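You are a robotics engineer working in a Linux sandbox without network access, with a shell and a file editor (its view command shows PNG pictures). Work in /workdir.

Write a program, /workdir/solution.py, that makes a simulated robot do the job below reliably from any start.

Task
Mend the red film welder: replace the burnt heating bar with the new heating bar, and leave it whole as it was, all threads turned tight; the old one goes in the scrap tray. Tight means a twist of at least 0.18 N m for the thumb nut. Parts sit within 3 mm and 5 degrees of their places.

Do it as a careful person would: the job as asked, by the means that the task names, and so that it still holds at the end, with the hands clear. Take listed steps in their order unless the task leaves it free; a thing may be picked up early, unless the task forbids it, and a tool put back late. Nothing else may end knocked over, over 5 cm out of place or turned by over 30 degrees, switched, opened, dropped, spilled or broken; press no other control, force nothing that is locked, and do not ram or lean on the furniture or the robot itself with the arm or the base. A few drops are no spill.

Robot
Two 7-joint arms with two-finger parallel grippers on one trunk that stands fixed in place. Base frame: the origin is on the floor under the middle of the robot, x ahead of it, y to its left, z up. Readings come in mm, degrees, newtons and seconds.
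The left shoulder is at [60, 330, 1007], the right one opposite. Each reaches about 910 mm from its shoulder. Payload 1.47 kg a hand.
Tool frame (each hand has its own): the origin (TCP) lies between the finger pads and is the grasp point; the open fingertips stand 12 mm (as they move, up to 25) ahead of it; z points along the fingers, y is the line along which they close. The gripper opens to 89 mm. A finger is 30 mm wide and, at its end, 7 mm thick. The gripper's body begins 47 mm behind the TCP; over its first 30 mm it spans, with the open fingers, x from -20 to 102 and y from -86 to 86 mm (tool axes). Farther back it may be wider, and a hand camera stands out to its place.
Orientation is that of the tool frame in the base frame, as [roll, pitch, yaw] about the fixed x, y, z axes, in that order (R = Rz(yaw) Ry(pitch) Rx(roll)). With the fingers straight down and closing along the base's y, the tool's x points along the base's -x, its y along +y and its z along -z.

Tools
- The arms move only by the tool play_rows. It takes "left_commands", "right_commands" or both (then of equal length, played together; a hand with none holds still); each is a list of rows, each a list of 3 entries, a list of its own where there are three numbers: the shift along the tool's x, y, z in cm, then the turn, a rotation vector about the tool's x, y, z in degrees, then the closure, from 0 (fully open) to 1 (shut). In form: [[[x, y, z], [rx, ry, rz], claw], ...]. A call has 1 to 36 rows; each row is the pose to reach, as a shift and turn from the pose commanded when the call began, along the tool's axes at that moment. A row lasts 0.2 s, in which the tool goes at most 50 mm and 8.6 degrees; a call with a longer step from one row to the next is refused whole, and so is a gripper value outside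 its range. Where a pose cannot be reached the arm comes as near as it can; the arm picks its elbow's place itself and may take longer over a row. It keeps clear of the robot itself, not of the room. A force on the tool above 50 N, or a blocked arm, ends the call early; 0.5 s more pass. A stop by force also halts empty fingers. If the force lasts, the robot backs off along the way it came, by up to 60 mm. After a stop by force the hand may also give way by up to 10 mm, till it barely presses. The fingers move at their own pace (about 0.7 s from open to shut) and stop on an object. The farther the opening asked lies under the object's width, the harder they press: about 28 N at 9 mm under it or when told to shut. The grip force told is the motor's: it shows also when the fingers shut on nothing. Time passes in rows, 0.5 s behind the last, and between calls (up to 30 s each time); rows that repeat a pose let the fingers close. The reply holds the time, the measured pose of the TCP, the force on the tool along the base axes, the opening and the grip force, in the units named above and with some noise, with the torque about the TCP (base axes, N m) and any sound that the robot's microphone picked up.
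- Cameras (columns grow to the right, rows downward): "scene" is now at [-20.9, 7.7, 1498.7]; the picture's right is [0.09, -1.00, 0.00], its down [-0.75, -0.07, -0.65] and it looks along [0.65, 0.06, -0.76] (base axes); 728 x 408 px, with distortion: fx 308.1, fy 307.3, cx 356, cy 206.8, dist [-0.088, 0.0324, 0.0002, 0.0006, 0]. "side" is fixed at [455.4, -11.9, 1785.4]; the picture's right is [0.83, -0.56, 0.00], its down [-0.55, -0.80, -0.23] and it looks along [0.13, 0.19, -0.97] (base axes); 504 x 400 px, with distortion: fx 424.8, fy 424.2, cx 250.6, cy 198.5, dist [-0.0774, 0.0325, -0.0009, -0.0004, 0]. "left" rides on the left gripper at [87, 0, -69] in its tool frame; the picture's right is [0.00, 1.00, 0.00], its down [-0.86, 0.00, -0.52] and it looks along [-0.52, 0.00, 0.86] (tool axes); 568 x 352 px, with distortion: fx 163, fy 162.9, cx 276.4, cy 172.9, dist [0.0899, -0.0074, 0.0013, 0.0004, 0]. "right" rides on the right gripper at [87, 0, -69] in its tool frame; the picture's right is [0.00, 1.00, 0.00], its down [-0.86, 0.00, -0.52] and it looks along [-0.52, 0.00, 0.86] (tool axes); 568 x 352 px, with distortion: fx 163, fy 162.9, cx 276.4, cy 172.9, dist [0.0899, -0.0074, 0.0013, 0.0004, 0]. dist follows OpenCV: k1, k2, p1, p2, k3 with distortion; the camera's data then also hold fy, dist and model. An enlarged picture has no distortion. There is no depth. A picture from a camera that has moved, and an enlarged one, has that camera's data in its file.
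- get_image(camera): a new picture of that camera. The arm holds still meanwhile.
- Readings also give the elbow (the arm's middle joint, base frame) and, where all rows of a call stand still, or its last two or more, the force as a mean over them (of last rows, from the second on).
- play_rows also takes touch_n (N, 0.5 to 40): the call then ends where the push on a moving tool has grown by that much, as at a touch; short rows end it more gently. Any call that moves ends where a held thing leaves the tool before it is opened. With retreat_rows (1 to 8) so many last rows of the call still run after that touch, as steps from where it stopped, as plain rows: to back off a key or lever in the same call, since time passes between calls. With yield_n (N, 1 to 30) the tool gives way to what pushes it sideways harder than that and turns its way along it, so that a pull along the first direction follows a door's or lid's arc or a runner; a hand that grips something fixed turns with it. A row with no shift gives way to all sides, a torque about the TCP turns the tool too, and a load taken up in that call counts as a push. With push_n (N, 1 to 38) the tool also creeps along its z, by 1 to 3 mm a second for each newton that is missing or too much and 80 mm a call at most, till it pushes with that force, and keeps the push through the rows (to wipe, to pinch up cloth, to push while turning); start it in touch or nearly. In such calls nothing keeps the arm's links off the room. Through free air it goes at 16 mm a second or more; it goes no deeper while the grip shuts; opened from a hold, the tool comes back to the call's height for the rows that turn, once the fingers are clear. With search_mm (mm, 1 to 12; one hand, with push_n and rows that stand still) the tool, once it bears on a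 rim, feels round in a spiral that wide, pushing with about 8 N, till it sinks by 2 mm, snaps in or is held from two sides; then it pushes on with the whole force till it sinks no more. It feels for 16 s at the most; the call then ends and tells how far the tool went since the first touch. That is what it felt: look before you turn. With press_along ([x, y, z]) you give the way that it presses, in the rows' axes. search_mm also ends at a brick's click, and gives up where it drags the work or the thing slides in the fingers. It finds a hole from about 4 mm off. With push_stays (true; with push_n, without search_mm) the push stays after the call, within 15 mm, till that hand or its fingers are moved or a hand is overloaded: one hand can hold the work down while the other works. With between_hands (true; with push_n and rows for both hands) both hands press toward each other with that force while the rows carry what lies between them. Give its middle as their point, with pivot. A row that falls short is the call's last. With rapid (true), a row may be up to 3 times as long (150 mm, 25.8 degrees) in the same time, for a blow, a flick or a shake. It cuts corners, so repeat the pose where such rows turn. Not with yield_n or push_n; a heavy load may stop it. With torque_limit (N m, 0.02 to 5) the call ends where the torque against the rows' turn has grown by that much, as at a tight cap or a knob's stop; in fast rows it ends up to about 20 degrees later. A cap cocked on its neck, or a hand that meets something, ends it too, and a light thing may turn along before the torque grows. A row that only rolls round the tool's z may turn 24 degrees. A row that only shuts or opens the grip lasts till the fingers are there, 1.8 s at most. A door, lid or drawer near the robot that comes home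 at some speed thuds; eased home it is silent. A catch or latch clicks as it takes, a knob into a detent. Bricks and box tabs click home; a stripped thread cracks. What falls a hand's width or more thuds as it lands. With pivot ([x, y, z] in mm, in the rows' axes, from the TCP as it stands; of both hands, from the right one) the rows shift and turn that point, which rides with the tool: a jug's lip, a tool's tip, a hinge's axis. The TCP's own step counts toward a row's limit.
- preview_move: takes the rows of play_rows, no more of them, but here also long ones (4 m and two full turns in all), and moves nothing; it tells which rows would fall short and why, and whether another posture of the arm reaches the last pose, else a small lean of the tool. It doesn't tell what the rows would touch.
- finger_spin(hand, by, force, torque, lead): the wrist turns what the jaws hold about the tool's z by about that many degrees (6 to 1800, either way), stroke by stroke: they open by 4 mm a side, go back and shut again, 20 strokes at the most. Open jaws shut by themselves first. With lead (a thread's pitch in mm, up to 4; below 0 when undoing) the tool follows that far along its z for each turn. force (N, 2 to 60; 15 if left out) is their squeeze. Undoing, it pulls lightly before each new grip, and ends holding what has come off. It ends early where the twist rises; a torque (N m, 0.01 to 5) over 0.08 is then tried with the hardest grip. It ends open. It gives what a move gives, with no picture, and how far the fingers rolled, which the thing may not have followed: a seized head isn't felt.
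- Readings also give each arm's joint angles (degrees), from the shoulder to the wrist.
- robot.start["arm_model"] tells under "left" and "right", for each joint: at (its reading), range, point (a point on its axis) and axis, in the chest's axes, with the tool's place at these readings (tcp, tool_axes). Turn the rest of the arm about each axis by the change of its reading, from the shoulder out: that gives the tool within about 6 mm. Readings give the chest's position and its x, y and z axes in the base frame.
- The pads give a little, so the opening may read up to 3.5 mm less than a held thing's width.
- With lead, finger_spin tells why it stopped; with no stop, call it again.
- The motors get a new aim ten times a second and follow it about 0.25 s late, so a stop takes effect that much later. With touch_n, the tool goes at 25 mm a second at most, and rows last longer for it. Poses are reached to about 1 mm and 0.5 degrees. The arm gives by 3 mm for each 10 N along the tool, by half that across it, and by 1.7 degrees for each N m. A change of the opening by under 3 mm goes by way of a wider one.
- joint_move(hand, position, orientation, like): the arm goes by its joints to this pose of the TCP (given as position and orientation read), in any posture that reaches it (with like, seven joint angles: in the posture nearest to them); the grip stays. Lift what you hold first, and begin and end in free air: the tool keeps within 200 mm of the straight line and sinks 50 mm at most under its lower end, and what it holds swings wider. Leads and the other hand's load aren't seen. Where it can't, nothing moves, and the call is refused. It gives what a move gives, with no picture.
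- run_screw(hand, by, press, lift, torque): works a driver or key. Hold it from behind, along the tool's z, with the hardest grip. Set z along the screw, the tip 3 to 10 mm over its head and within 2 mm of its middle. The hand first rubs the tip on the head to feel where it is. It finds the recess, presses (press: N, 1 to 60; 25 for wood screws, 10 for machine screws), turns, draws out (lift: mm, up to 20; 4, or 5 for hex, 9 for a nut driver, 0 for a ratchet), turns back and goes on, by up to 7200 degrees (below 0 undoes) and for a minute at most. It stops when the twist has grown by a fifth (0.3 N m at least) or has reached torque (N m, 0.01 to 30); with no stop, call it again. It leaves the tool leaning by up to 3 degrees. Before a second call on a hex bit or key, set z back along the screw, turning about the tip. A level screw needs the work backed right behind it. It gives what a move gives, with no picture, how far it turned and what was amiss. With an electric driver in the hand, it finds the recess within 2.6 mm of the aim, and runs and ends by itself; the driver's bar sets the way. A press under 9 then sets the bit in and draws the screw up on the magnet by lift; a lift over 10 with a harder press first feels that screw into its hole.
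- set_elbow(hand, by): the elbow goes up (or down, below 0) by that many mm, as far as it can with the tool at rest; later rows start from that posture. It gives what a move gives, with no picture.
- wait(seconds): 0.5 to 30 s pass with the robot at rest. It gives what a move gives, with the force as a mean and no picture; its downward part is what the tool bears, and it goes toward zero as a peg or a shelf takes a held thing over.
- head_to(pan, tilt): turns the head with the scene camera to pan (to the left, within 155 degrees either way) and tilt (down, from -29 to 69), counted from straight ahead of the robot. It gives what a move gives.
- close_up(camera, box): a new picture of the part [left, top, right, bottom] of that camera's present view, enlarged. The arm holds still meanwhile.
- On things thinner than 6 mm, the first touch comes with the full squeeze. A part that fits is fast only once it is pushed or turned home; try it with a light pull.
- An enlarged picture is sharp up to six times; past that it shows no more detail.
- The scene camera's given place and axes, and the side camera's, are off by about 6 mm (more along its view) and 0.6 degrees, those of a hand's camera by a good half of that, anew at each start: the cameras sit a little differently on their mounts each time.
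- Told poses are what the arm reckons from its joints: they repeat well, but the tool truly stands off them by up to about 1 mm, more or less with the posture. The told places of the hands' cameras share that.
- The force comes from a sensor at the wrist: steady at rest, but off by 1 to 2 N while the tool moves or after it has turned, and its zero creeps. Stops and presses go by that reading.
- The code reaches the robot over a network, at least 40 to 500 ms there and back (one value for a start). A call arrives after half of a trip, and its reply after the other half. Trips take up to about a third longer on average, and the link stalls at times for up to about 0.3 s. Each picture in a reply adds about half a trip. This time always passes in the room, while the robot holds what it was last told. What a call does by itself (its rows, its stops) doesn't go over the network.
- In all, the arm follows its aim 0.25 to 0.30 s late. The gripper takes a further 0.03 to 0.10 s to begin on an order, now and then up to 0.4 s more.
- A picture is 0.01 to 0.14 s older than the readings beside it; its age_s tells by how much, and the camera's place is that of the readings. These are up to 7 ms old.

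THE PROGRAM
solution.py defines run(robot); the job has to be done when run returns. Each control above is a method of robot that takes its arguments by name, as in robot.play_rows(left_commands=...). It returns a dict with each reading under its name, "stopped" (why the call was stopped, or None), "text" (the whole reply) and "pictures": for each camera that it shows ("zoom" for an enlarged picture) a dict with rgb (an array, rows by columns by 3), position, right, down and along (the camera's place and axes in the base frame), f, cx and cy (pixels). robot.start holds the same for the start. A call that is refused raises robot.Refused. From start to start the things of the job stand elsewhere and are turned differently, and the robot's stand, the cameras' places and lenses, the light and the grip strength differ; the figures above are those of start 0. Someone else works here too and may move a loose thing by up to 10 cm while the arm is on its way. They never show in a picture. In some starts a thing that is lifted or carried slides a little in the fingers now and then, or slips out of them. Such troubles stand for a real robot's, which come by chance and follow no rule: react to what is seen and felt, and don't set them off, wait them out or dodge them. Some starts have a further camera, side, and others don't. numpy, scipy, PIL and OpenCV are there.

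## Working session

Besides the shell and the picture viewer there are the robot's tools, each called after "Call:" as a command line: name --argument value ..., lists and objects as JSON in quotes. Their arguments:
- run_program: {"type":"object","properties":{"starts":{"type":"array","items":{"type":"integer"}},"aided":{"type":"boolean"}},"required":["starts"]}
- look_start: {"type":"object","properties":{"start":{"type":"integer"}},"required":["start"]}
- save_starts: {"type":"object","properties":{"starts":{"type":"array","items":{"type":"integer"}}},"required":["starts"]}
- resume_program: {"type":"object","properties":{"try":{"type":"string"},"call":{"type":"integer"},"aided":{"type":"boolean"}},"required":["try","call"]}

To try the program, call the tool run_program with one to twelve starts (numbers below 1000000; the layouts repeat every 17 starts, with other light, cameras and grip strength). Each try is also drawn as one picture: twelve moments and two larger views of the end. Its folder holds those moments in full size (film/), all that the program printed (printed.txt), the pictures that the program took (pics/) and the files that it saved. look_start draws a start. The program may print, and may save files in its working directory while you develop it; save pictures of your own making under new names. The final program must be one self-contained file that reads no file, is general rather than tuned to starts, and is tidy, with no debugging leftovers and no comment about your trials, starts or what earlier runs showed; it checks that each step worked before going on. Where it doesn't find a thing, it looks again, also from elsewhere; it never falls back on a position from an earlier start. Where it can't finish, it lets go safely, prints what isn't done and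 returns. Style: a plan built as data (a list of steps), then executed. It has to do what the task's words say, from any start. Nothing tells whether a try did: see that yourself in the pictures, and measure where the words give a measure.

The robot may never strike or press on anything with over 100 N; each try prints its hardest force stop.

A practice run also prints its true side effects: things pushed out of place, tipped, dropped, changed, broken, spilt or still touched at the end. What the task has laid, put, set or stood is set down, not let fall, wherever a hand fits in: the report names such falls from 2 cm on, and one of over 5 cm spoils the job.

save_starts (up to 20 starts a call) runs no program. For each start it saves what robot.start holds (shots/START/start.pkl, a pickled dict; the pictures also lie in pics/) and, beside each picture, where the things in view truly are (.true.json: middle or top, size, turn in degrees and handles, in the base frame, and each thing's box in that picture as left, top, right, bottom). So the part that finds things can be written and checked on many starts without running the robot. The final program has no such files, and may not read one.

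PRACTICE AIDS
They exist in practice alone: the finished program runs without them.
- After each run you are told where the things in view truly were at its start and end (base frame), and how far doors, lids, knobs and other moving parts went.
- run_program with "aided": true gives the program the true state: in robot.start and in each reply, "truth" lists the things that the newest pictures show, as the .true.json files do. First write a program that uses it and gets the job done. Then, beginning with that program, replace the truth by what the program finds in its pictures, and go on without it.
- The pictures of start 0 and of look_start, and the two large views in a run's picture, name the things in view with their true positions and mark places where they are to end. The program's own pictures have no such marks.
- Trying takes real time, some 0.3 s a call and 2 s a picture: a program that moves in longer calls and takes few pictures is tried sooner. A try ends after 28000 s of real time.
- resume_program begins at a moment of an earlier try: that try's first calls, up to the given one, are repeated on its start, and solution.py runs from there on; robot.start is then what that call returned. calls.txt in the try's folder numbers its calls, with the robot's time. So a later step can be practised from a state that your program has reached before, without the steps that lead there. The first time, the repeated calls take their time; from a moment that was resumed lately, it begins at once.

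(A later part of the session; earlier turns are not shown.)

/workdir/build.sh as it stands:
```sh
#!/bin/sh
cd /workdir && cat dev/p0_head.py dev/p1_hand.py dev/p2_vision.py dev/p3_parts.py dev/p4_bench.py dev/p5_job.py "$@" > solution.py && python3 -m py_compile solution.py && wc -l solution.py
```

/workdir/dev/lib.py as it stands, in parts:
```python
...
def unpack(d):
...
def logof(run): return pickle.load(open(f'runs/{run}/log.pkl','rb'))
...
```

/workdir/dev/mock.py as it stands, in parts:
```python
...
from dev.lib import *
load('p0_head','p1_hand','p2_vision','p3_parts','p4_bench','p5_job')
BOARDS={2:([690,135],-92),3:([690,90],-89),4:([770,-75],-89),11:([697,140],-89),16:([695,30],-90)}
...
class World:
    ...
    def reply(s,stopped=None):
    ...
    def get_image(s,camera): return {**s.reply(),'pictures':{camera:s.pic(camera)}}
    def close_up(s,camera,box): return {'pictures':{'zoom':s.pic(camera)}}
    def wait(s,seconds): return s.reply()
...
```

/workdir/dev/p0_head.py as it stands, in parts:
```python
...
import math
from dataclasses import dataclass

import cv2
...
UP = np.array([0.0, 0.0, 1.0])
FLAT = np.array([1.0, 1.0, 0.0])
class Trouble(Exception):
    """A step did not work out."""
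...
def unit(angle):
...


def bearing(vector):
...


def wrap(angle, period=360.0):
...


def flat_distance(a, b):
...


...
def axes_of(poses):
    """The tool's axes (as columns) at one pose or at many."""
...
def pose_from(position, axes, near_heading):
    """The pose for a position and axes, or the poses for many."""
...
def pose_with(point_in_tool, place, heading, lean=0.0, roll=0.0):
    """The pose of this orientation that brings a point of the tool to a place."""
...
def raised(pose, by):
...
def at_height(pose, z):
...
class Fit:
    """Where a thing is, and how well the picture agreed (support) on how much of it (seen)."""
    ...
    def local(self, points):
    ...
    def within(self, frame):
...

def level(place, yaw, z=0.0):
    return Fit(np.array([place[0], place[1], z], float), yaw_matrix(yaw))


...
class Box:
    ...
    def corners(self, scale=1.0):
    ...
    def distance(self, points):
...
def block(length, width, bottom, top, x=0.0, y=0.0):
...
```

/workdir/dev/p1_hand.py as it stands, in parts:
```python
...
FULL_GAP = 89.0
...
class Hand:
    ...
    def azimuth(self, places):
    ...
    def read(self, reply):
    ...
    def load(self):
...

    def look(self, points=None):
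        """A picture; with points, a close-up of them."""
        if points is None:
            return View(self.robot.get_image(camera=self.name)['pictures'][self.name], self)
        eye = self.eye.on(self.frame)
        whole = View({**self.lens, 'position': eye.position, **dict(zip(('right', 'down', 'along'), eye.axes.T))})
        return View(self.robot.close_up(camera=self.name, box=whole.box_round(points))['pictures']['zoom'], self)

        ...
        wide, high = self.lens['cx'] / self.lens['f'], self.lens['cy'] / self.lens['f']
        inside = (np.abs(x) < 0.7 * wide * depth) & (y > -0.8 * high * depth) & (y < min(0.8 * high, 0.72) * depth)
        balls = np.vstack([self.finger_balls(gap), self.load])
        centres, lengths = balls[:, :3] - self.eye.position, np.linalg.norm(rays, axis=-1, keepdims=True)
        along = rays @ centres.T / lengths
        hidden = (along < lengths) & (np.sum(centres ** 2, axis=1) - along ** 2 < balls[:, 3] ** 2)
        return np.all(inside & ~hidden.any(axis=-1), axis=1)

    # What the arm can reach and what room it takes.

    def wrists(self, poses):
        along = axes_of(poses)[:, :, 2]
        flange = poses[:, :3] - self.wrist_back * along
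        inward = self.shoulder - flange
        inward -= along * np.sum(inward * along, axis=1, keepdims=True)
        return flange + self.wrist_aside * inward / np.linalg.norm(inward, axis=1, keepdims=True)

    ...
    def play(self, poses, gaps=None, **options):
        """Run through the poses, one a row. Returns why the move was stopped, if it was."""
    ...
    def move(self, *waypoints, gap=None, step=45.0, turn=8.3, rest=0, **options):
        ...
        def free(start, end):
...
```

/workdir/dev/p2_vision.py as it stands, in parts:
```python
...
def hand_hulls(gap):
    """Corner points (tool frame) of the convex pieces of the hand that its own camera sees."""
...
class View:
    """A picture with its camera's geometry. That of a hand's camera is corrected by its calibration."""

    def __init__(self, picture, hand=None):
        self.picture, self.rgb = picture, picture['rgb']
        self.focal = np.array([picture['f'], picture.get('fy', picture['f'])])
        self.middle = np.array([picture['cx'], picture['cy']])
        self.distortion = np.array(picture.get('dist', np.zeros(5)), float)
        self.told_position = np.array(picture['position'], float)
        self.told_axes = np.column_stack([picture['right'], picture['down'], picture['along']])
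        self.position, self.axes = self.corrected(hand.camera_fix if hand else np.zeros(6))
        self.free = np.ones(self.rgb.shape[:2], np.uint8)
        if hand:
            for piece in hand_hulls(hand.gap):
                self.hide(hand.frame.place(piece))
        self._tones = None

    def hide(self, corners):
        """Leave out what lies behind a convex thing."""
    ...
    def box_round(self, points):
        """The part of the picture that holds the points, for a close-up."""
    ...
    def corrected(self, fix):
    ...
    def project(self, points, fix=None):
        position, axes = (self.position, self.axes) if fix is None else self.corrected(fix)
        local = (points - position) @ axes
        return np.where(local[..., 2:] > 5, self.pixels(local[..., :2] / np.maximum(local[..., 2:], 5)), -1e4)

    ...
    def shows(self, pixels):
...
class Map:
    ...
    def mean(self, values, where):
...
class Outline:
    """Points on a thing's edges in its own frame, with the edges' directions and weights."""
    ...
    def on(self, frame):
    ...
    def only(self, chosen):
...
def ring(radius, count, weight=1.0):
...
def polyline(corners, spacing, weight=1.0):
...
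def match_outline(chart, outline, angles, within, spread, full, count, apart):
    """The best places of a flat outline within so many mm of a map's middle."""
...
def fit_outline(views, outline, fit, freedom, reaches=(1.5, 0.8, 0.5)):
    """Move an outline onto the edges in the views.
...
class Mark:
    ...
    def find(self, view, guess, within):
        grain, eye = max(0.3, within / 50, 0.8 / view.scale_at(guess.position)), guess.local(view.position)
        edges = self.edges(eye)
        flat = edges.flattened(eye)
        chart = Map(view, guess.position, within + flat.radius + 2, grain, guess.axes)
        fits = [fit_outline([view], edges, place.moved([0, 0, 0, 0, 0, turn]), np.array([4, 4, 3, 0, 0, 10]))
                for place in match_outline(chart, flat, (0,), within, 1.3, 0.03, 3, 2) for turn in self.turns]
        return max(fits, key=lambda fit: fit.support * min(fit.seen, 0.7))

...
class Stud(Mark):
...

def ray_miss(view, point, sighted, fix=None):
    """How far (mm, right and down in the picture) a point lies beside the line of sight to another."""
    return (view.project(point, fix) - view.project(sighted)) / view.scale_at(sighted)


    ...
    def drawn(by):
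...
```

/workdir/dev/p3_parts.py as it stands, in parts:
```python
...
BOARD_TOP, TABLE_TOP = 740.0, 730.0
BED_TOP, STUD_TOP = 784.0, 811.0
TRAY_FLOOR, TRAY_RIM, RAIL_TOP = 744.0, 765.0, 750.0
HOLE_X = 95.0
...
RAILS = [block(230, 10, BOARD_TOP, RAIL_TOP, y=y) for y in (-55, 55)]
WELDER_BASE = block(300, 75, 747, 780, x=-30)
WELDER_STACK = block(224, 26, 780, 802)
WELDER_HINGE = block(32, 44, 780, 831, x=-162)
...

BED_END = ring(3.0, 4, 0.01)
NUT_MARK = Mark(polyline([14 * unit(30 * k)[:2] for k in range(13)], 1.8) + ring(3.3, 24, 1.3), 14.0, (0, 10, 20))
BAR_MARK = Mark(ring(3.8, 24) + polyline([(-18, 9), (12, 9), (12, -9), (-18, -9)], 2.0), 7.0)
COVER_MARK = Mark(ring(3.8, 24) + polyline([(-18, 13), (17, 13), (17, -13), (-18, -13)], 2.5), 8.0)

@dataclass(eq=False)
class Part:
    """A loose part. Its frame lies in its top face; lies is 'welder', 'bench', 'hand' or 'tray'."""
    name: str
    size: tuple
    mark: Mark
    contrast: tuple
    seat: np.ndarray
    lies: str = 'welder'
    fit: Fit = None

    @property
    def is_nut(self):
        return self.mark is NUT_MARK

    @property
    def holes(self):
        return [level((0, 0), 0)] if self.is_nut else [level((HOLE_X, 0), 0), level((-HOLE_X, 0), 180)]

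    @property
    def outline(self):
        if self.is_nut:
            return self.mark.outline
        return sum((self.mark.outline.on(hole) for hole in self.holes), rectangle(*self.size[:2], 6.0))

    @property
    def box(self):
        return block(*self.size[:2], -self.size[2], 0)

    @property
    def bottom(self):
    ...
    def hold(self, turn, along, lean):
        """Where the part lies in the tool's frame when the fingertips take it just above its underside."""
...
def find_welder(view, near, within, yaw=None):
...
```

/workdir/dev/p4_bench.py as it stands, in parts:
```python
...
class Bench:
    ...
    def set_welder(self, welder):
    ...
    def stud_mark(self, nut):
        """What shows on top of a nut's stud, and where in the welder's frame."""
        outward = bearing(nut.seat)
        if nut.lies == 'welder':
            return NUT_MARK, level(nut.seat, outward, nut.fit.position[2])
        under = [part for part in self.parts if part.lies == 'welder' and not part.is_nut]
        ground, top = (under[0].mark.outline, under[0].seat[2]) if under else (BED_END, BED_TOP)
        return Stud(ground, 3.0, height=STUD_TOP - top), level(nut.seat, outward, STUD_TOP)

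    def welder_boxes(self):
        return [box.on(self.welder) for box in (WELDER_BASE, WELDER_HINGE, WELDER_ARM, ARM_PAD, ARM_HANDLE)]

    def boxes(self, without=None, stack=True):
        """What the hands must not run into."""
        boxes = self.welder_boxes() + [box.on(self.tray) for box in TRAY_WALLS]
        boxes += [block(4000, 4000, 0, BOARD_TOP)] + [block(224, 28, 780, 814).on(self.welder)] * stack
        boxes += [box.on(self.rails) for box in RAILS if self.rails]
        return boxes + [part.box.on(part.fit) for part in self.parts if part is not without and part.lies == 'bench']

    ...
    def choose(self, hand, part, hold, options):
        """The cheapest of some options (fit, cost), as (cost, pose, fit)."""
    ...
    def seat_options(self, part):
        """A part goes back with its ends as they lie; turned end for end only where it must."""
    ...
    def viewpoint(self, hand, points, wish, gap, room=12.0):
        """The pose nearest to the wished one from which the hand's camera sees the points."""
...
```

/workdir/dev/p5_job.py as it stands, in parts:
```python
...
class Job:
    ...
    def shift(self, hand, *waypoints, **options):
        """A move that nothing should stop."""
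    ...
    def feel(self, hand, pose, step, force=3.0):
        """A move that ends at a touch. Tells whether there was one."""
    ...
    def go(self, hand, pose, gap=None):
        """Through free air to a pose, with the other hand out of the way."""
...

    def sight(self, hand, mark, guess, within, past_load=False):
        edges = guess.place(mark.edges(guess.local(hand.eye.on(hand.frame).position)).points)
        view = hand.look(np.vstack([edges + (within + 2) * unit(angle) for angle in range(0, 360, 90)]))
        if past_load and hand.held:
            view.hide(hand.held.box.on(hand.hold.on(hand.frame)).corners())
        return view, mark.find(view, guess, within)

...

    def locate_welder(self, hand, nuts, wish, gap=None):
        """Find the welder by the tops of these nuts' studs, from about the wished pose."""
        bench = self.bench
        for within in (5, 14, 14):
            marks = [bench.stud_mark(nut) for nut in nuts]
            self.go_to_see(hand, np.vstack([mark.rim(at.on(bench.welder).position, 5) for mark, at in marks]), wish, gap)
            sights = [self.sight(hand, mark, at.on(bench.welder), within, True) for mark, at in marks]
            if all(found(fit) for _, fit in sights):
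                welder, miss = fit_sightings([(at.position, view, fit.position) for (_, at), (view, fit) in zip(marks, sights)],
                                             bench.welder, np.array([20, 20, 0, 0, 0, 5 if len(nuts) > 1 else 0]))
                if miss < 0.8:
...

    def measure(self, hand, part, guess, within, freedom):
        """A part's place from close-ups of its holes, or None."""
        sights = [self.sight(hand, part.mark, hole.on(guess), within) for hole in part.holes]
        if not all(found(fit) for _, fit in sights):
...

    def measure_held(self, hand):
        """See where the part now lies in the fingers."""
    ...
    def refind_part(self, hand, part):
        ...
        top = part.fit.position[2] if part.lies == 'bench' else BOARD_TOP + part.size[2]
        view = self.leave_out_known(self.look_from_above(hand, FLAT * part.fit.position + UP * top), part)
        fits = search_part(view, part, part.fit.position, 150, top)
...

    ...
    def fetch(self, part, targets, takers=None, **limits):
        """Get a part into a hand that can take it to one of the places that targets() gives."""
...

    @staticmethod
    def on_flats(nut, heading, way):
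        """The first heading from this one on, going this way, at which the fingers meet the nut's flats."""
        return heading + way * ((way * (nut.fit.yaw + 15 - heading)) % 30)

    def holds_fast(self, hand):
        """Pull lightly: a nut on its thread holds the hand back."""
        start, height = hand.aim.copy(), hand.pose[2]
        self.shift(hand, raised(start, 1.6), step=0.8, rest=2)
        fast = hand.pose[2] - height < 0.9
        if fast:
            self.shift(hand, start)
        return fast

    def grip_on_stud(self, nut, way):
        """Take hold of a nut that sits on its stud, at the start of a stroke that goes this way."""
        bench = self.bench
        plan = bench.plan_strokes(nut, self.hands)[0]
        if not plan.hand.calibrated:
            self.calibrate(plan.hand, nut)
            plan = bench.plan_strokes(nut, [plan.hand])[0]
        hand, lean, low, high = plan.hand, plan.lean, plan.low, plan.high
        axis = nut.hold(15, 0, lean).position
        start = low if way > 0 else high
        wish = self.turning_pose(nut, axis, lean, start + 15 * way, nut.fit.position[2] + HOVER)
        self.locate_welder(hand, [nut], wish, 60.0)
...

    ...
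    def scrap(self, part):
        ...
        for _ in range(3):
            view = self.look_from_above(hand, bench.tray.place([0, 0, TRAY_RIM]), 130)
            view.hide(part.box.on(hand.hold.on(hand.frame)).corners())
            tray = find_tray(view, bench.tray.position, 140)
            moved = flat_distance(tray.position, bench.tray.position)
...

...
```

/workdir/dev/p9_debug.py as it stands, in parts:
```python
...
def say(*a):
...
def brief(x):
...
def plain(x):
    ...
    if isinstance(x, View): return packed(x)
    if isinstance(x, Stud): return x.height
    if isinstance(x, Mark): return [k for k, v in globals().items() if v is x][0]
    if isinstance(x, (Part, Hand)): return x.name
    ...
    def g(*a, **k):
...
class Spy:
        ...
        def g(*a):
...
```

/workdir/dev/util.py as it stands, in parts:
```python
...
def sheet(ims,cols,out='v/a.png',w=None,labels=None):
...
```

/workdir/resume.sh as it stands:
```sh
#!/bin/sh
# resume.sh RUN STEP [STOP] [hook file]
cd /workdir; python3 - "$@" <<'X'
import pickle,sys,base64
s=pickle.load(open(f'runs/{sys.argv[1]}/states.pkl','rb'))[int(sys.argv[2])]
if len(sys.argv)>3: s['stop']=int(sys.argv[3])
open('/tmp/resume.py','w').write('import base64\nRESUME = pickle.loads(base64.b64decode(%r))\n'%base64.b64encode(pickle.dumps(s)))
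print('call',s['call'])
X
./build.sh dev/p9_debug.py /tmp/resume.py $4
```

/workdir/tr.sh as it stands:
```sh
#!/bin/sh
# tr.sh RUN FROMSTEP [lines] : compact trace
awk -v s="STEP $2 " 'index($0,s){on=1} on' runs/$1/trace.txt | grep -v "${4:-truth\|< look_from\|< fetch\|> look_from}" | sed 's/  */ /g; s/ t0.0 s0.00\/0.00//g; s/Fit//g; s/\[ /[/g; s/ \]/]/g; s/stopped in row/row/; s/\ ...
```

View /workdir/v/a.png

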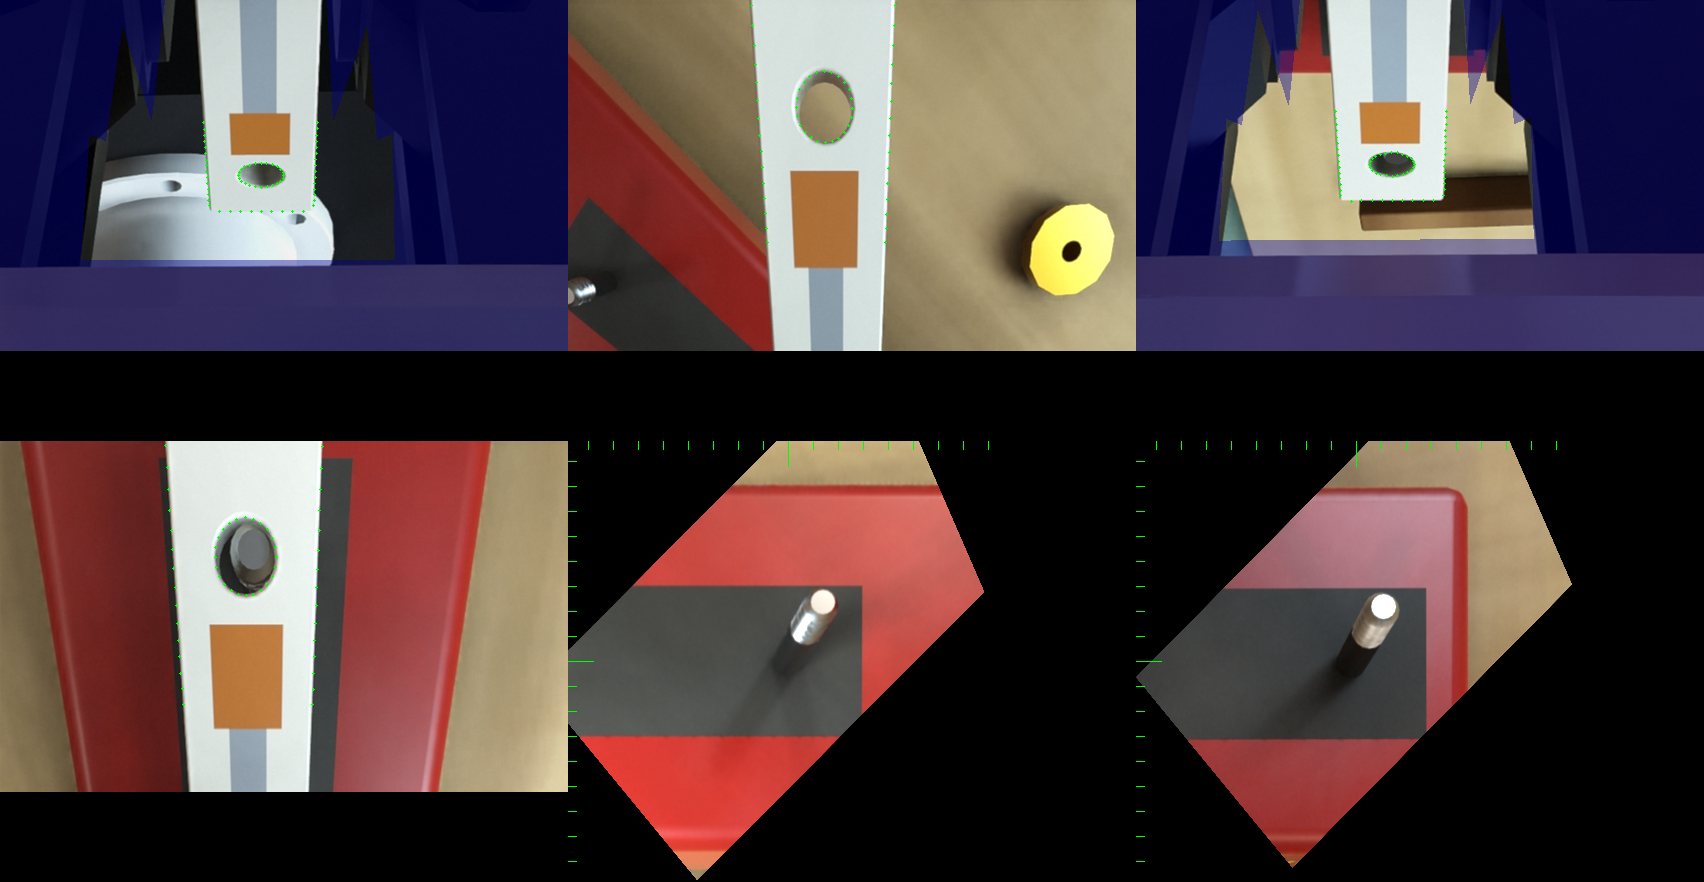

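```bash
cd /workdir; python3 - <<'E'
p=open('dev/p1_hand.py').read()
i=p.index("    def look(self");j=p.index("    # What the arm can reach")
p=p[:i]+'''    def view_from(self, frame):
        """The geometry of a picture taken with the tool in this frame."""
        eye = self.eye.on(frame)
        return View({**self.lens, 'position': eye.position, **dict(zip(('right', 'down', 'along'), eye.axes.T))})

    def mask(self, view, frame, gap, load=True):
        for piece in hand_hulls(gap):
            view.hide(frame.place(piece))
        if load and self.held:
            view.hide(self.held.box.on(self.hold.on(frame)).corners(1.08))
        return view

    def look(self, points=None, at_load=False):
        """A picture; with points, a close-up of them. The arm creeps after a move, so its pose is taken anew."""
        if points is None:
            picture = self.robot.get_image(camera=self.name)['pictures'][self.name]
        else:
            box = self.view_from(self.frame).box_round(points)
            picture = self.robot.close_up(camera=self.name, box=box)['pictures']['zoom']
        view = View(picture, self.camera_fix)
        if points is not None:
            view.position, view.axes = view.corrected(self.camera_fix)
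        frame = ORIGIN.within(self.eye).on(Fit(view.told_position, view.told_axes))
        self.pose = pose_from(frame.position, frame.axes, self.pose[3])
        return self.mask(view, frame, self.gap, not at_load)

    def sees(self, poses, points, gap):
        """At which of the poses the camera has all the points in view, past the fingers and their load."""
        view = self.mask(self.view_from(ORIGIN), ORIGIN, gap)
        view.free = cv2.erode(view.free, np.ones((9, 9)))
        pixels = view.project(np.einsum('nmi,nij->nmj', points - poses[:, None, :3], axes_of(poses)))
        inside = np.all(np.abs(pixels - view.middle) < view.middle * [0.75, 0.85], axis=-1)
        return np.all(inside & view.shows(pixels), axis=1)

'''.replace('''        if points is not None:
            view.position, view.axes = view.corrected(self.camera_fix)
''','')+p[j:]
open('dev/p1_hand.py','w').write(p)
p=open('dev/p0_head.py').read()
p=p.replace('''def level(place''','''ORIGIN = Fit(np.zeros(3), np.eye(3))


def level(place''')
open('dev/p0_head.py','w').write(p)
p=open('dev/p2_vision.py').read()
p=p.replace('''    """A picture with its camera's geometry. That of a hand's camera is corrected by its calibration."""

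    def __init__(self, picture, hand=None):''','''    """A picture with its camera's geometry, corrected by a fix (mm and degrees, in the camera's axes)."""

    def __init__(self, picture, fix=np.zeros(6)):''').replace("self.corrected(hand.camera_fix if hand else np.zeros(6))","self.corrected(fix)").replace('''        if hand:
            for piece in hand_hulls(hand.gap):
                self.hide(hand.frame.place(piece))
''','')
i=p.index("@dataclass\nclass Stud");j=p.index("def ray_miss(")
p=p[:i]+'''@dataclass
class Stud(Mark):
    """The top of a bare stud. The outline is that of the ground it stands in, which may be firm or loose."""
    thread: float = 0.0
    firm: bool = True
    covers: tuple = ()

    def edges(self, eye, ground=True):
        toward, slope = unit(bearing(eye)), math.hypot(*eye[:2]) / eye[2]
        aside, rim = np.cross(UP, toward), ring(self.radius, 24)
        sides = np.array([side * self.radius * aside - UP * depth for side in (-1, 1)
                          for depth in np.linspace(2, self.thread, min(8, int(self.thread * slope)))]).reshape(-1, 3)
        edges = (ring(self.radius - 1, 20) + rim.on(level((0, 0), 0, -1.2)).only(rim.points @ toward < 0.1 + 3 * (slope < 0.5))
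                 + rim.on(level((0, 0), 0, -self.thread)).only(rim.points @ toward > 0)
                 + Outline(sides, np.tile(UP, (len(sides), 1)), np.ones(len(sides))))
        if not ground:
            return edges
        points = self.outline.points
        rays = points + np.linspace(0.005, 0.3, 60)[:, None, None] * (eye - points)
        stud = (np.linalg.norm(rays[..., :2], axis=-1) < self.radius + 0.5) & (rays[..., 2] < 0)
        return edges + self.outline.only(~np.any([stud] + [box.distance(rays) < 0.8 for box in self.covers], axis=(0, 1)))

    def find(self, view, guess, within):
        rough = super().find(view, guess, within)
        edges = self.edges(guess.local(view.position), self.firm)
        fit = fit_outline([view], edges, rough, np.array([0.6, 0.6, 0.6 * self.firm, 0, 0, self.firm]), (0.8, 0.5, 0.4))
        return Fit(fit.position, fit.axes, rough.support, rough.seen)


'''+p[j:]
open('dev/p2_vision.py','w').write(p)

p=open('dev/p3_parts.py').read()
p=p.replace("BED_END = ring(3.0, 4, 0.01)\n","").replace("BED_TOP, STUD_TOP = 784.0, 811.0","BED_TOP, SLEEVE_TOP, STUD_TOP = 784.0, 799.7, 811.0").replace("block(300, 75, 747, 780, x=-30)","block(298, 74, 747, BED_TOP, x=-30)").replace("WELDER_STACK = block(224, 26, 780, 802)","WELDER_STACK = block(224, 28, BED_TOP, 798)")
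p=p.replace('''

@dataclass(eq=False)
class Part''','''BED_END = polyline([(-22, 15), (15, 15), (15, -15), (-22, -15)], 2.5).on(level((0, 0), 0, BED_TOP - STUD_TOP))
STUD_IN_BED = Stud(BED_END, 3.0, thread=STUD_TOP - SLEEVE_TOP)
STUD_IN_BAR = replace(STUD_IN_BED, covers=(block(214, 18, BED_TOP - STUD_TOP, 792 - STUD_TOP, x=-HOLE_X),))
STUD_IN_COVER = replace(STUD_IN_BED, outline=COVER_MARK.outline.on(level((0, 0), 0, 800 - STUD_TOP)), firm=False)


@dataclass(eq=False)
class Part''')
open('dev/p3_parts.py','w').write(p)
p=open('dev/p0_head.py').read()
p=p.replace("import dataclass\n","import dataclass, replace\n")
open('dev/p0_head.py','w').write(p)
p=open('dev/p4_bench.py').read()
i=p.index("        under = [part for");j=p.index("    def welder_boxes")
p=p[:i]+'''        on_bar = 'welder' in (self.old_bar.lies, self.new_bar.lies)
        mark = STUD_IN_COVER if self.cover.lies == 'welder' else STUD_IN_BAR if on_bar else STUD_IN_BED
        return mark, level(nut.seat, outward, STUD_TOP)

'''+p[j:]
p=p.replace("block(224, 28, 780, 814)","block(224, 28, BED_TOP, 814)")
open('dev/p4_bench.py','w').write(p)

p=open('dev/p5_job.py').read()
i=p.index("    def sight(self");j=p.index("    def locate_welder(")
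p=p[:i]+'''    @staticmethod
    def sight(hand, mark, guess, within, at_load=False):
        edges = guess.place(mark.edges(guess.local(hand.eye.on(hand.frame).position)).points)
        view = hand.look(np.vstack([edges + (within + 2) * unit(angle) for angle in range(0, 360, 90)]), at_load)
        return view, mark.find(view, guess, within)

    def look_from_above(self, hand, points, height=190.0):
        place = points.mean(axis=0)
        wish, gap = pose_with([65, 0, height], place, hand.azimuth(place)), hand.gap if hand.held else FULL_GAP
        self.go(hand, self.bench.viewpoint(hand, points, wish, gap, 35), gap)
        return hand.look()

    def refind_welder(self, hand):
        """Find the welder by its colour. A new place counts only when two looks agree on it."""
        bench, seen = self.bench, self.bench.welder
        for height in (170, 210, 190):
            view = self.look_from_above(hand, seen.place([(x, 0, BED_TOP) for x in (-130, 119)]), height)
            welder = find_welder(view, seen.position, 150, seen.yaw)
            if welder.support > 0.6 and welder.seen >= 0.4:
                if flat_distance(welder.position, seen.position) < 25:
                    return bench.set_welder(welder)
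                seen = welder
        raise Trouble('the welder is not where it was')

'''+p[j:]
p=p.replace("at.on(bench.welder), within, True)","at.on(bench.welder), within)")
p=p.replace("self.sight(hand, part.mark, hole.on(guess), within) for","self.sight(hand, part.mark, hole.on(guess), within, part is hand.held) for")
p=p.replace("self.look_from_above(hand, FLAT * part.fit.position + UP * top)","self.look_from_above(hand, (FLAT * part.fit.position + UP * top)[None])")
p=p.replace('''bench.tray.place([0, 0, TRAY_RIM]), 130)
            view.hide(part.box.on(hand.hold.on(hand.frame)).corners())
''','''bench.tray.place([(x, 0, TRAY_RIM) for x in (-130, 130)]), 130)
''')
open('dev/p5_job.py','w').write(p)
p=open('dev/p9_debug.py').read()
p=p.replace("    if isinstance(x, Stud): return x.height\n","")
open('dev/p9_debug.py','w').write(p)
E
./py <<'E'
from dev.lib import *
load('p0_head','p1_hand','p2_vision','p3_parts')
ims=[]
for run in ('014_start0','014_start9','014_start6','014_start2'):
    n={}
    for k,e in enumerate(logof(run)):
        if e[0]=='find' and e[2][0] in (11,19,27) and n.get(e[2][0],0)<2:
            h=e[2][0];n[h]=n.get(h,0)+1;S={11:STUD_IN_COVER,19:STUD_IN_BAR,27:STUD_IN_BED}[h]
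            v=unpack(e[2][1]);g=Fit(*e[2][2][1:3]);v.free[:]=1;f=S.find(v,g,e[2][3]);d=f.position-v.position
            print(run,h,g.local(v.position+d*(811-v.position[2])/d[2]),'z%.1f yaw %.1f s %.2f %.2f'%(f.position[2]-811,wrap(f.yaw-g.yaw),f.support,f.seen))
            if run[-1] in '29':ims.append(drawn(v,S.edges(f.local(v.position)),[f]))
sheet(ims,4,w=440)
E
```

```text
014_start0 11.0 [1.16 0.06 0.  ] z0.3 yaw -0.0 s 0.74 1.00
014_start0 11.0 [-0.8  -0.06 -0.  ] z-0.1 yaw 0.0 s 0.92 1.00
014_start0 19.0 [-4.06 -0.18 -0.  ] z-0.1 yaw -0.1 s 0.81 1.00
014_start0 19.0 [0.14 0.08 0.  ] z-0.1 yaw 0.0 s 0.91 1.00
014_start0 27.0 [-1.47 -0.04  0.  ] z-0.7 yaw -0.1 s 0.89 0.98
014_start0 27.0 [ 0.24 -0.24 -0.  ] z-1.1 yaw -0.2 s 0.86 1.00
014_start9 11.0 [-0.45  0.13 -0.  ] z-1.1 yaw -0.2 s 0.89 1.00
014_start9 11.0 [-0.03 -0.8   0.  ] z-1.0 yaw -0.4 s 0.79 1.00
014_start9 19.0 [-0.09 -0.32 -0.  ] z-0.9 yaw -0.0 s 0.93 1.00
014_start9 19.0 [-0.62  0.4   0.  ] z-1.1 yaw -0.0 s 0.73 1.00
014_start9 27.0 [-0.31  0.07 -0.  ] z-0.0 yaw -0.1 s 0.88 0.96
014_start9 27.0 [ 0.1  -0.08  0.  ] z-0.7 yaw -0.0 s 0.85 1.00
014_start6 11.0 [0.14 0.19 0.  ] z-0.0 yaw 0.1 s 0.73 1.00
014_start6 11.0 [-0.19 -0.05 -0.  ] z0.2 yaw -0.0 s 0.93 1.00
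014_start6 19.0 [ 0.11 -0.59 -0.  ] z0.4 yaw -0.0 s 0.89 1.00
014_start6 19.0 [0.5  0.62 0.  ] z0.1 yaw -0.0 s 0.80 1.00
014_start6 27.0 [ 0.88  0.9  -0.  ] z-0.1 yaw 0.2 s 0.88 1.00
014_start6 27.0 [-1.16 -0.38  0.  ] z0.9 yaw 0.2 s 0.91 1.00
014_start2 11.0 [-0.23 -0.38 -0.  ] z0.5 yaw -0.2 s 0.77 1.00
014_start2 11.0 [ 0.69 -0.09  0.  ] z0.3 yaw -0.1 s 0.91 1.00
014_start2 19.0 [ 0.27  0.13 -0.  ] z-0.5 yaw -0.0 s 0.84 1.00
014_start2 19.0 [ 0.05 -0.11  0.  ] z0.4 yaw 0.0 s 0.93 1.00
```

View /workdir/v/a.png

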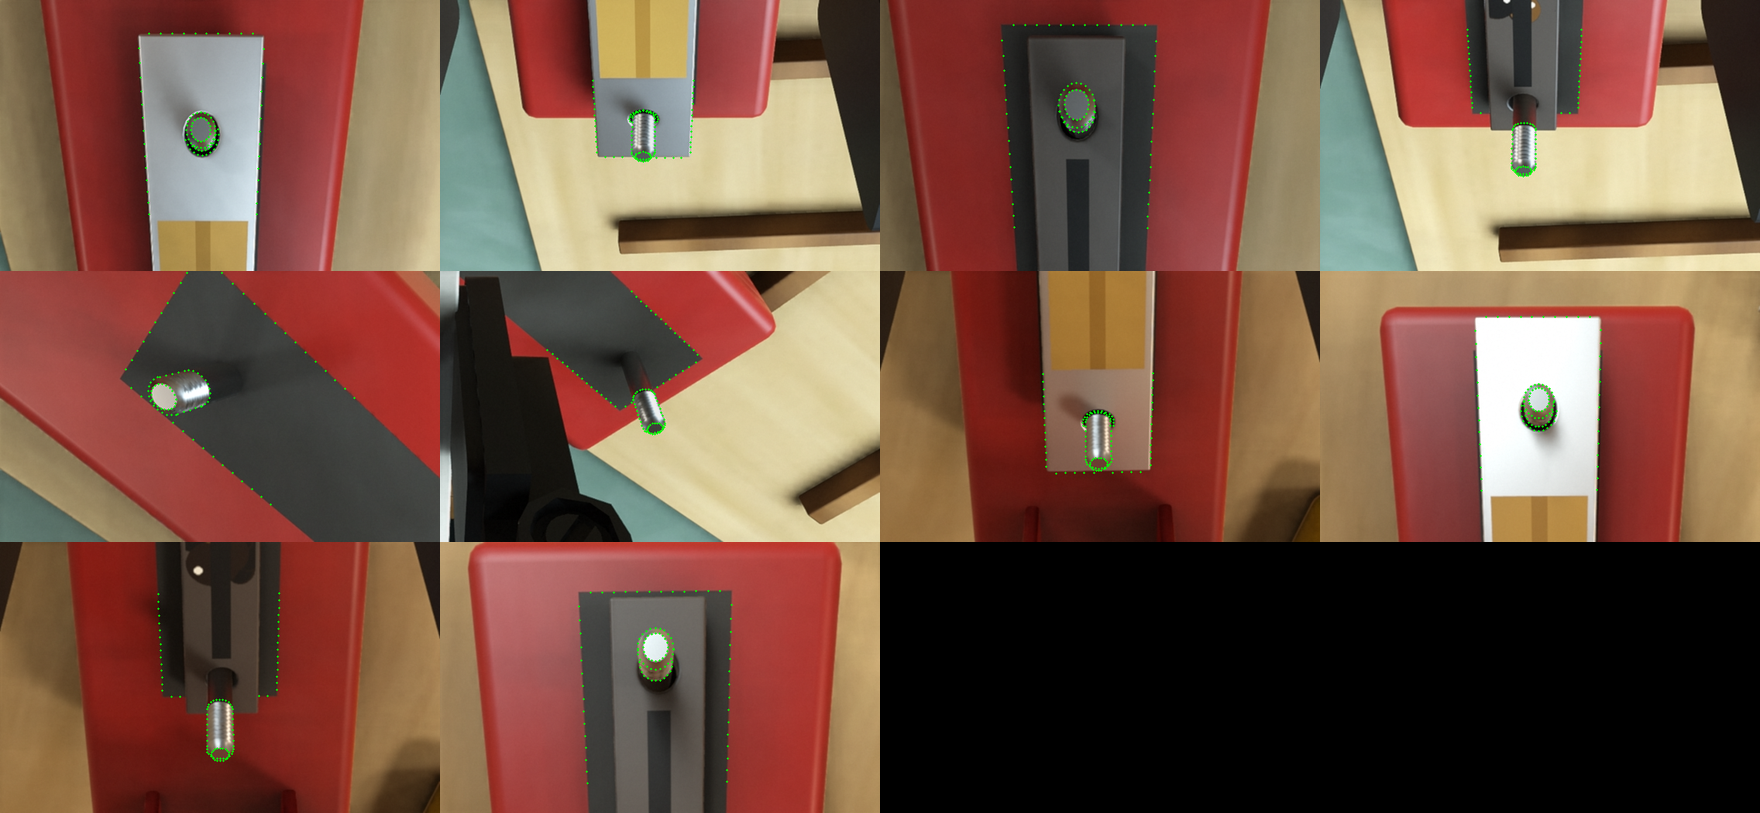

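```bash
cd /workdir; ./py <<'E'
from dev.lib import *
load('p0_head','p1_hand','p2_vision','p3_parts')
ims=[]
for k,e in enumerate(logof('014_start0')):
    if e[0]=='find' and e[2][0]==19:
        S=STUD_IN_BAR;v=unpack(e[2][1]);g=Fit(*e[2][2][1:3]);f=S.find(v,g,e[2][3]);print(k,g.local(f.position),f.support,g.local(e[3][1]))
        ims.append(drawn(v,S.edges(f.local(v.position)),[f,g],crop=30,scale=2));break
sheet(ims,2)
E
```

```text
26 [-3.96 -0.18 -0.06] 0.8108371397916306 [-4.05 -0.2   2.3 ]
```

View /workdir/v/a.png

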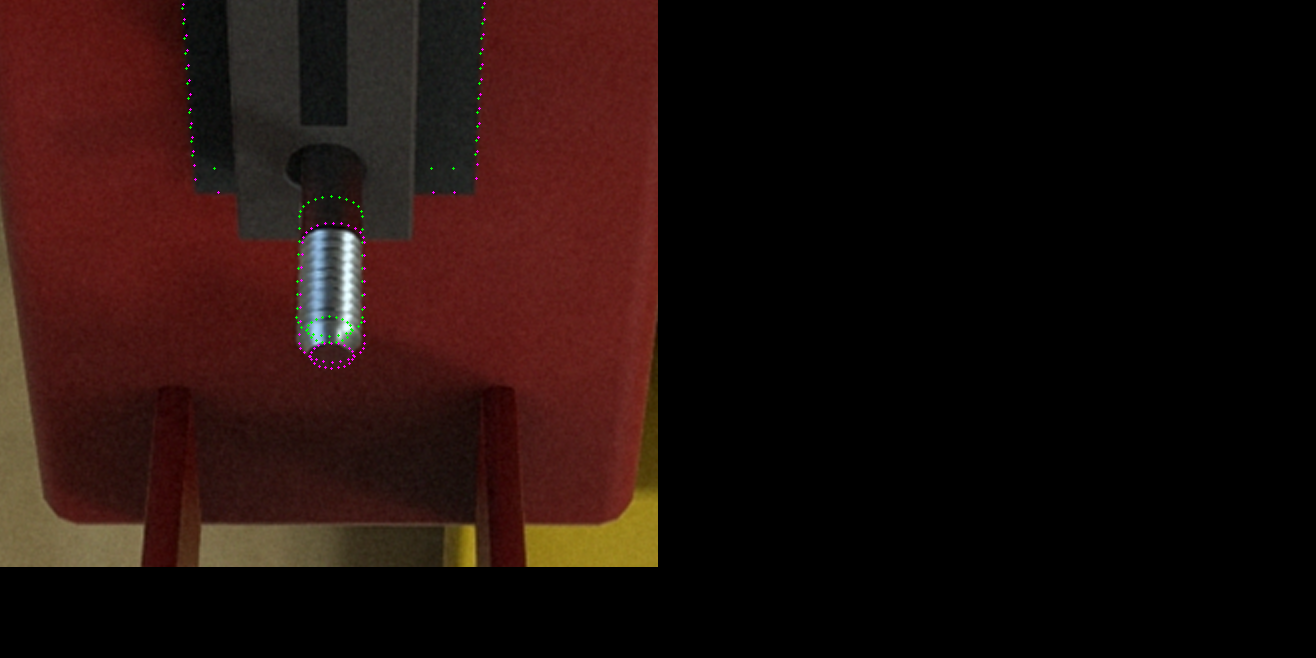

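```bash
cd /workdir; ./tr.sh 014_start0 4 60 "look_from\|< fetch\|truth [tnswf]" | grep "find\|sight\|truth red\|truth bur" | cut -c1-180
```

```text
 273.6 #22 find [([614.52 129.17 811.] y90.1), 5] -> ([614.46 129.89 811.33] y90.1 t0.0 s0.80/1.00) 
 273.6 #23 find [([615.01 -60.83 811.] y-89.9), 5] -> ([614.95 -60.02 811.] y-89.8 t0.0 s0.92/1.00) 
 273.6 sightings [([614.7 35.07 0.] y-89.9), 0.21]
 280.8 truth burnt heating bar [616.0, 33.0, 788.0] -90.0 0
 292.2 #24 find [([757.32 330.58 787.3] y-59.2 t0.1 s0.00/0.00), 6] -> ([757.85 331.22 786.84] y-59.2 t0.1 s0.80/0.77) 
 292.2 #25 find [([660.03 493.79 787.3] y120.8 t0.1 s0.00/0.00), 6] -> ([659.05 496.34 786.65] y120.8 t0.1 s0.92/1.00) 
 292.2 sightings [([709.01 412.73 787.39] y-59.1 t0.3 s0.00/0.00), 0.05]
 310.6 #26 find [([614.46 130.07 811.] y90.1), 5] -> ([614.68 126.02 813.3] y93.2 t0.0 s0.66/1.00) 
 310.6 #27 find [([614.95 -59.93 811.] y-89.9), 5] -> ([615.66 -59.38 810.95] y-90.0 t0.0 s0.63/1.00) 
 310.6 sightings [([615.19 35.49 -0.] y-89.7), 0.36]
 317.5 truth burnt heating bar [615.0, 33.0, 788.0] -90.0 0
```

```bash
cd /workdir; python3 - <<'E'
p=open('dev/p2_vision.py').read()
p=p.replace("+ rim.on(level((0, 0), 0, -self.thread)).only(rim.points @ toward > 0)","+ ring(self.radius, 24, 2.0).on(level((0, 0), 0, -self.thread)).only(rim.points @ toward > 0)")
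p=p.replace("for place in match_outline(chart, flat, (0,), within, 1.3, 0.03, 3, 2) for turn in self.turns]","for place in match_outline(chart, flat, (0,), within, 1.3, 0.03, 4, 2) + [guess] for turn in self.turns]")
open('dev/p2_vision.py','w').write(p)
p=open('dev/p3_parts.py').read()
p=p.replace("BED_END = polyline([(-22, 15), (15, 15), (15, -15), (-22, -15)], 2.5).on(level((0, 0), 0, BED_TOP - STUD_TOP))","""BED_END = (polyline([(-22, 15), (15, 15)], 3.0) + polyline([(15, 15), (15, -15)], 1.2)
           + polyline([(15, -15), (-22, -15)], 3.0)).on(level((0, 0), 0, BED_TOP - STUD_TOP))""")
open('dev/p3_parts.py','w').write(p)
E
cat > /tmp/hook.py <<'E'
def wiggle(job, hand, size, twist):
    centre = raised(hand.aim, -1.0)
    poses = [centre + size * min(1, turn / 135) * np.append(unit(turn), [twist * math.sin(math.radians(1.5 * turn)), 0, 0]) for turn in range(45, 721, 45)]
    hand.play(poses + [centre])
def HOOK(job):
    bench, part = job.bench, job.bench.new_bar
    hand = job.fetch(part, lambda: bench.seat_options(part))
    seated = lambda: bench.choose(hand, part, hand.hold, bench.seat_options(part))[1]
    for trial, (off, how) in enumerate([((0,0,0),'w'),((1.2,0,0),'w'),((0,1.5,0),'w'),((0,0,0.8),'w'),((2.2,0,0),'w'),((-1.2,0,0),'s'),((-2.2,0,0.3),'s')]):
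        say('TRIAL', off, how)
        if trial in (0, 3, 5):
            job.locate_welder(hand, bench.nuts, raised(seated(), 27 + 18))
            job.measure_held(hand)
        pose = seated() + [off[0], off[1], 0, off[2], 0, 0]
        job.go(hand, raised(pose, 43)); job.shift(hand, raised(pose, 30), step=6, rest=1)
        say('target', pose)
        if trial < 2:
            for k in range(3): hand.read(job.robot.wait(seconds=0.5)); say('  wait', hand.pose - pose)
            for k in range(5):
                e = (pose - hand.pose) * [1, 1, 0, 1, 0, 0]; hand.move(hand.aim + 0.6 * e, rest=1); a = hand.pose - pose
                hand.read(job.robot.wait(seconds=0.5)); say('  corr', 0.6 * e, a, hand.pose - pose)
        for size in (1.2, 1.8, 2.4, 2.4):
            job.feel(hand, at_height(hand.aim, pose[2] - 3), 1.2, 2.5)
            say('RESULT', hand.pose - seated())
            if hand.pose[2] < pose[2] + 2.5: break
            if how == 'w': wiggle(job, hand, size, 0.35)
            else:
                hand.play([hand.aim] * 2, push_n=4.0, search_mm=3.0); hand.aim = hand.pose.copy(); say(hand.reply['text'][-420:])
        job.measure_held(hand); say('HOLD', brief(hand.hold))
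        job.shift(hand, at_height(hand.aim, pose[2] + 43), step=5)
E
./resume.sh 014_start0 6 7 /tmp/hook.py
```

```text
call 133
1934 solution.py
```

Call:
resume_program --try "014_start0" --call 133 --aided true

```text
start 0: the program ran to its end; ended at 628 s after 145 calls; force stops 0; side effects: heat bar is still touched; picture: runs/015_start0/film.png
truly, at the start (base frame, mm): red film welder middle [615.0, 63.0, 785.0], turned -90.0 degrees; new heating bar middle [691.0, -177.0, 754.0], turned -90.0 degrees; bar cover middle [615.0, 33.0, 796.0], turned -90.0 degrees; thumb nut middle [615.0, 128.0, 807.0], turned -90.0 degrees; thumb nut middle [616.0, -62.0, 807.0], turned -90.0 degrees; burnt heating bar middle [615.0, 33.0, 788.0], turned -90.0 degrees; scrap tray top [556.0, 368.0, 744.0], turned -90.0 degrees; film welder arm middle [615.0, 250.0, 962.0], turned to 112.0 degrees (shut 0.0, open 112.0); scrap tray middle [556.0, 368.0, 752.0], turned -90.0 degrees; welder repair board middle [661.0, 108.0, 740.0], turned -90.0 degrees
truly, at the end (base frame, mm): red film welder middle [615.0, 64.0, 785.0], turned -90.0 degrees; new heating bar middle [608.0, 34.0, 832.0], turned -86.0 degrees; bar cover middle [709.0, 412.0, 744.0], turned -59.0 degrees; thumb nut middle [524.0, 29.0, 747.0], turned -119.0 degrees; thumb nut middle [703.0, 91.0, 747.0], turned 61.0 degrees; burnt heating bar middle [554.0, 366.0, 748.0], turned 89.0 degrees; scrap tray top [556.0, 368.0, 744.0], turned -90.0 degrees; welder repair board middle [661.0, 108.0, 740.0], turned -90.0 degrees; film welder arm middle [614.0, 251.0, 962.0], turned to 112.0 degrees (shut 0.0, open 112.0); scrap tray middle [556.0, 368.0, 752.0], turned -90.0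 degrees; film welder leaflet middle [990.0, 191.0, 863.0], turned -84.0 degrees
truly, parts that move: film welder arm turns from 0 (shut) to 112 (open) degrees: 112 at the start, 112 to 112 on the way, 112 at the end
The welder is mended.
t=628
```

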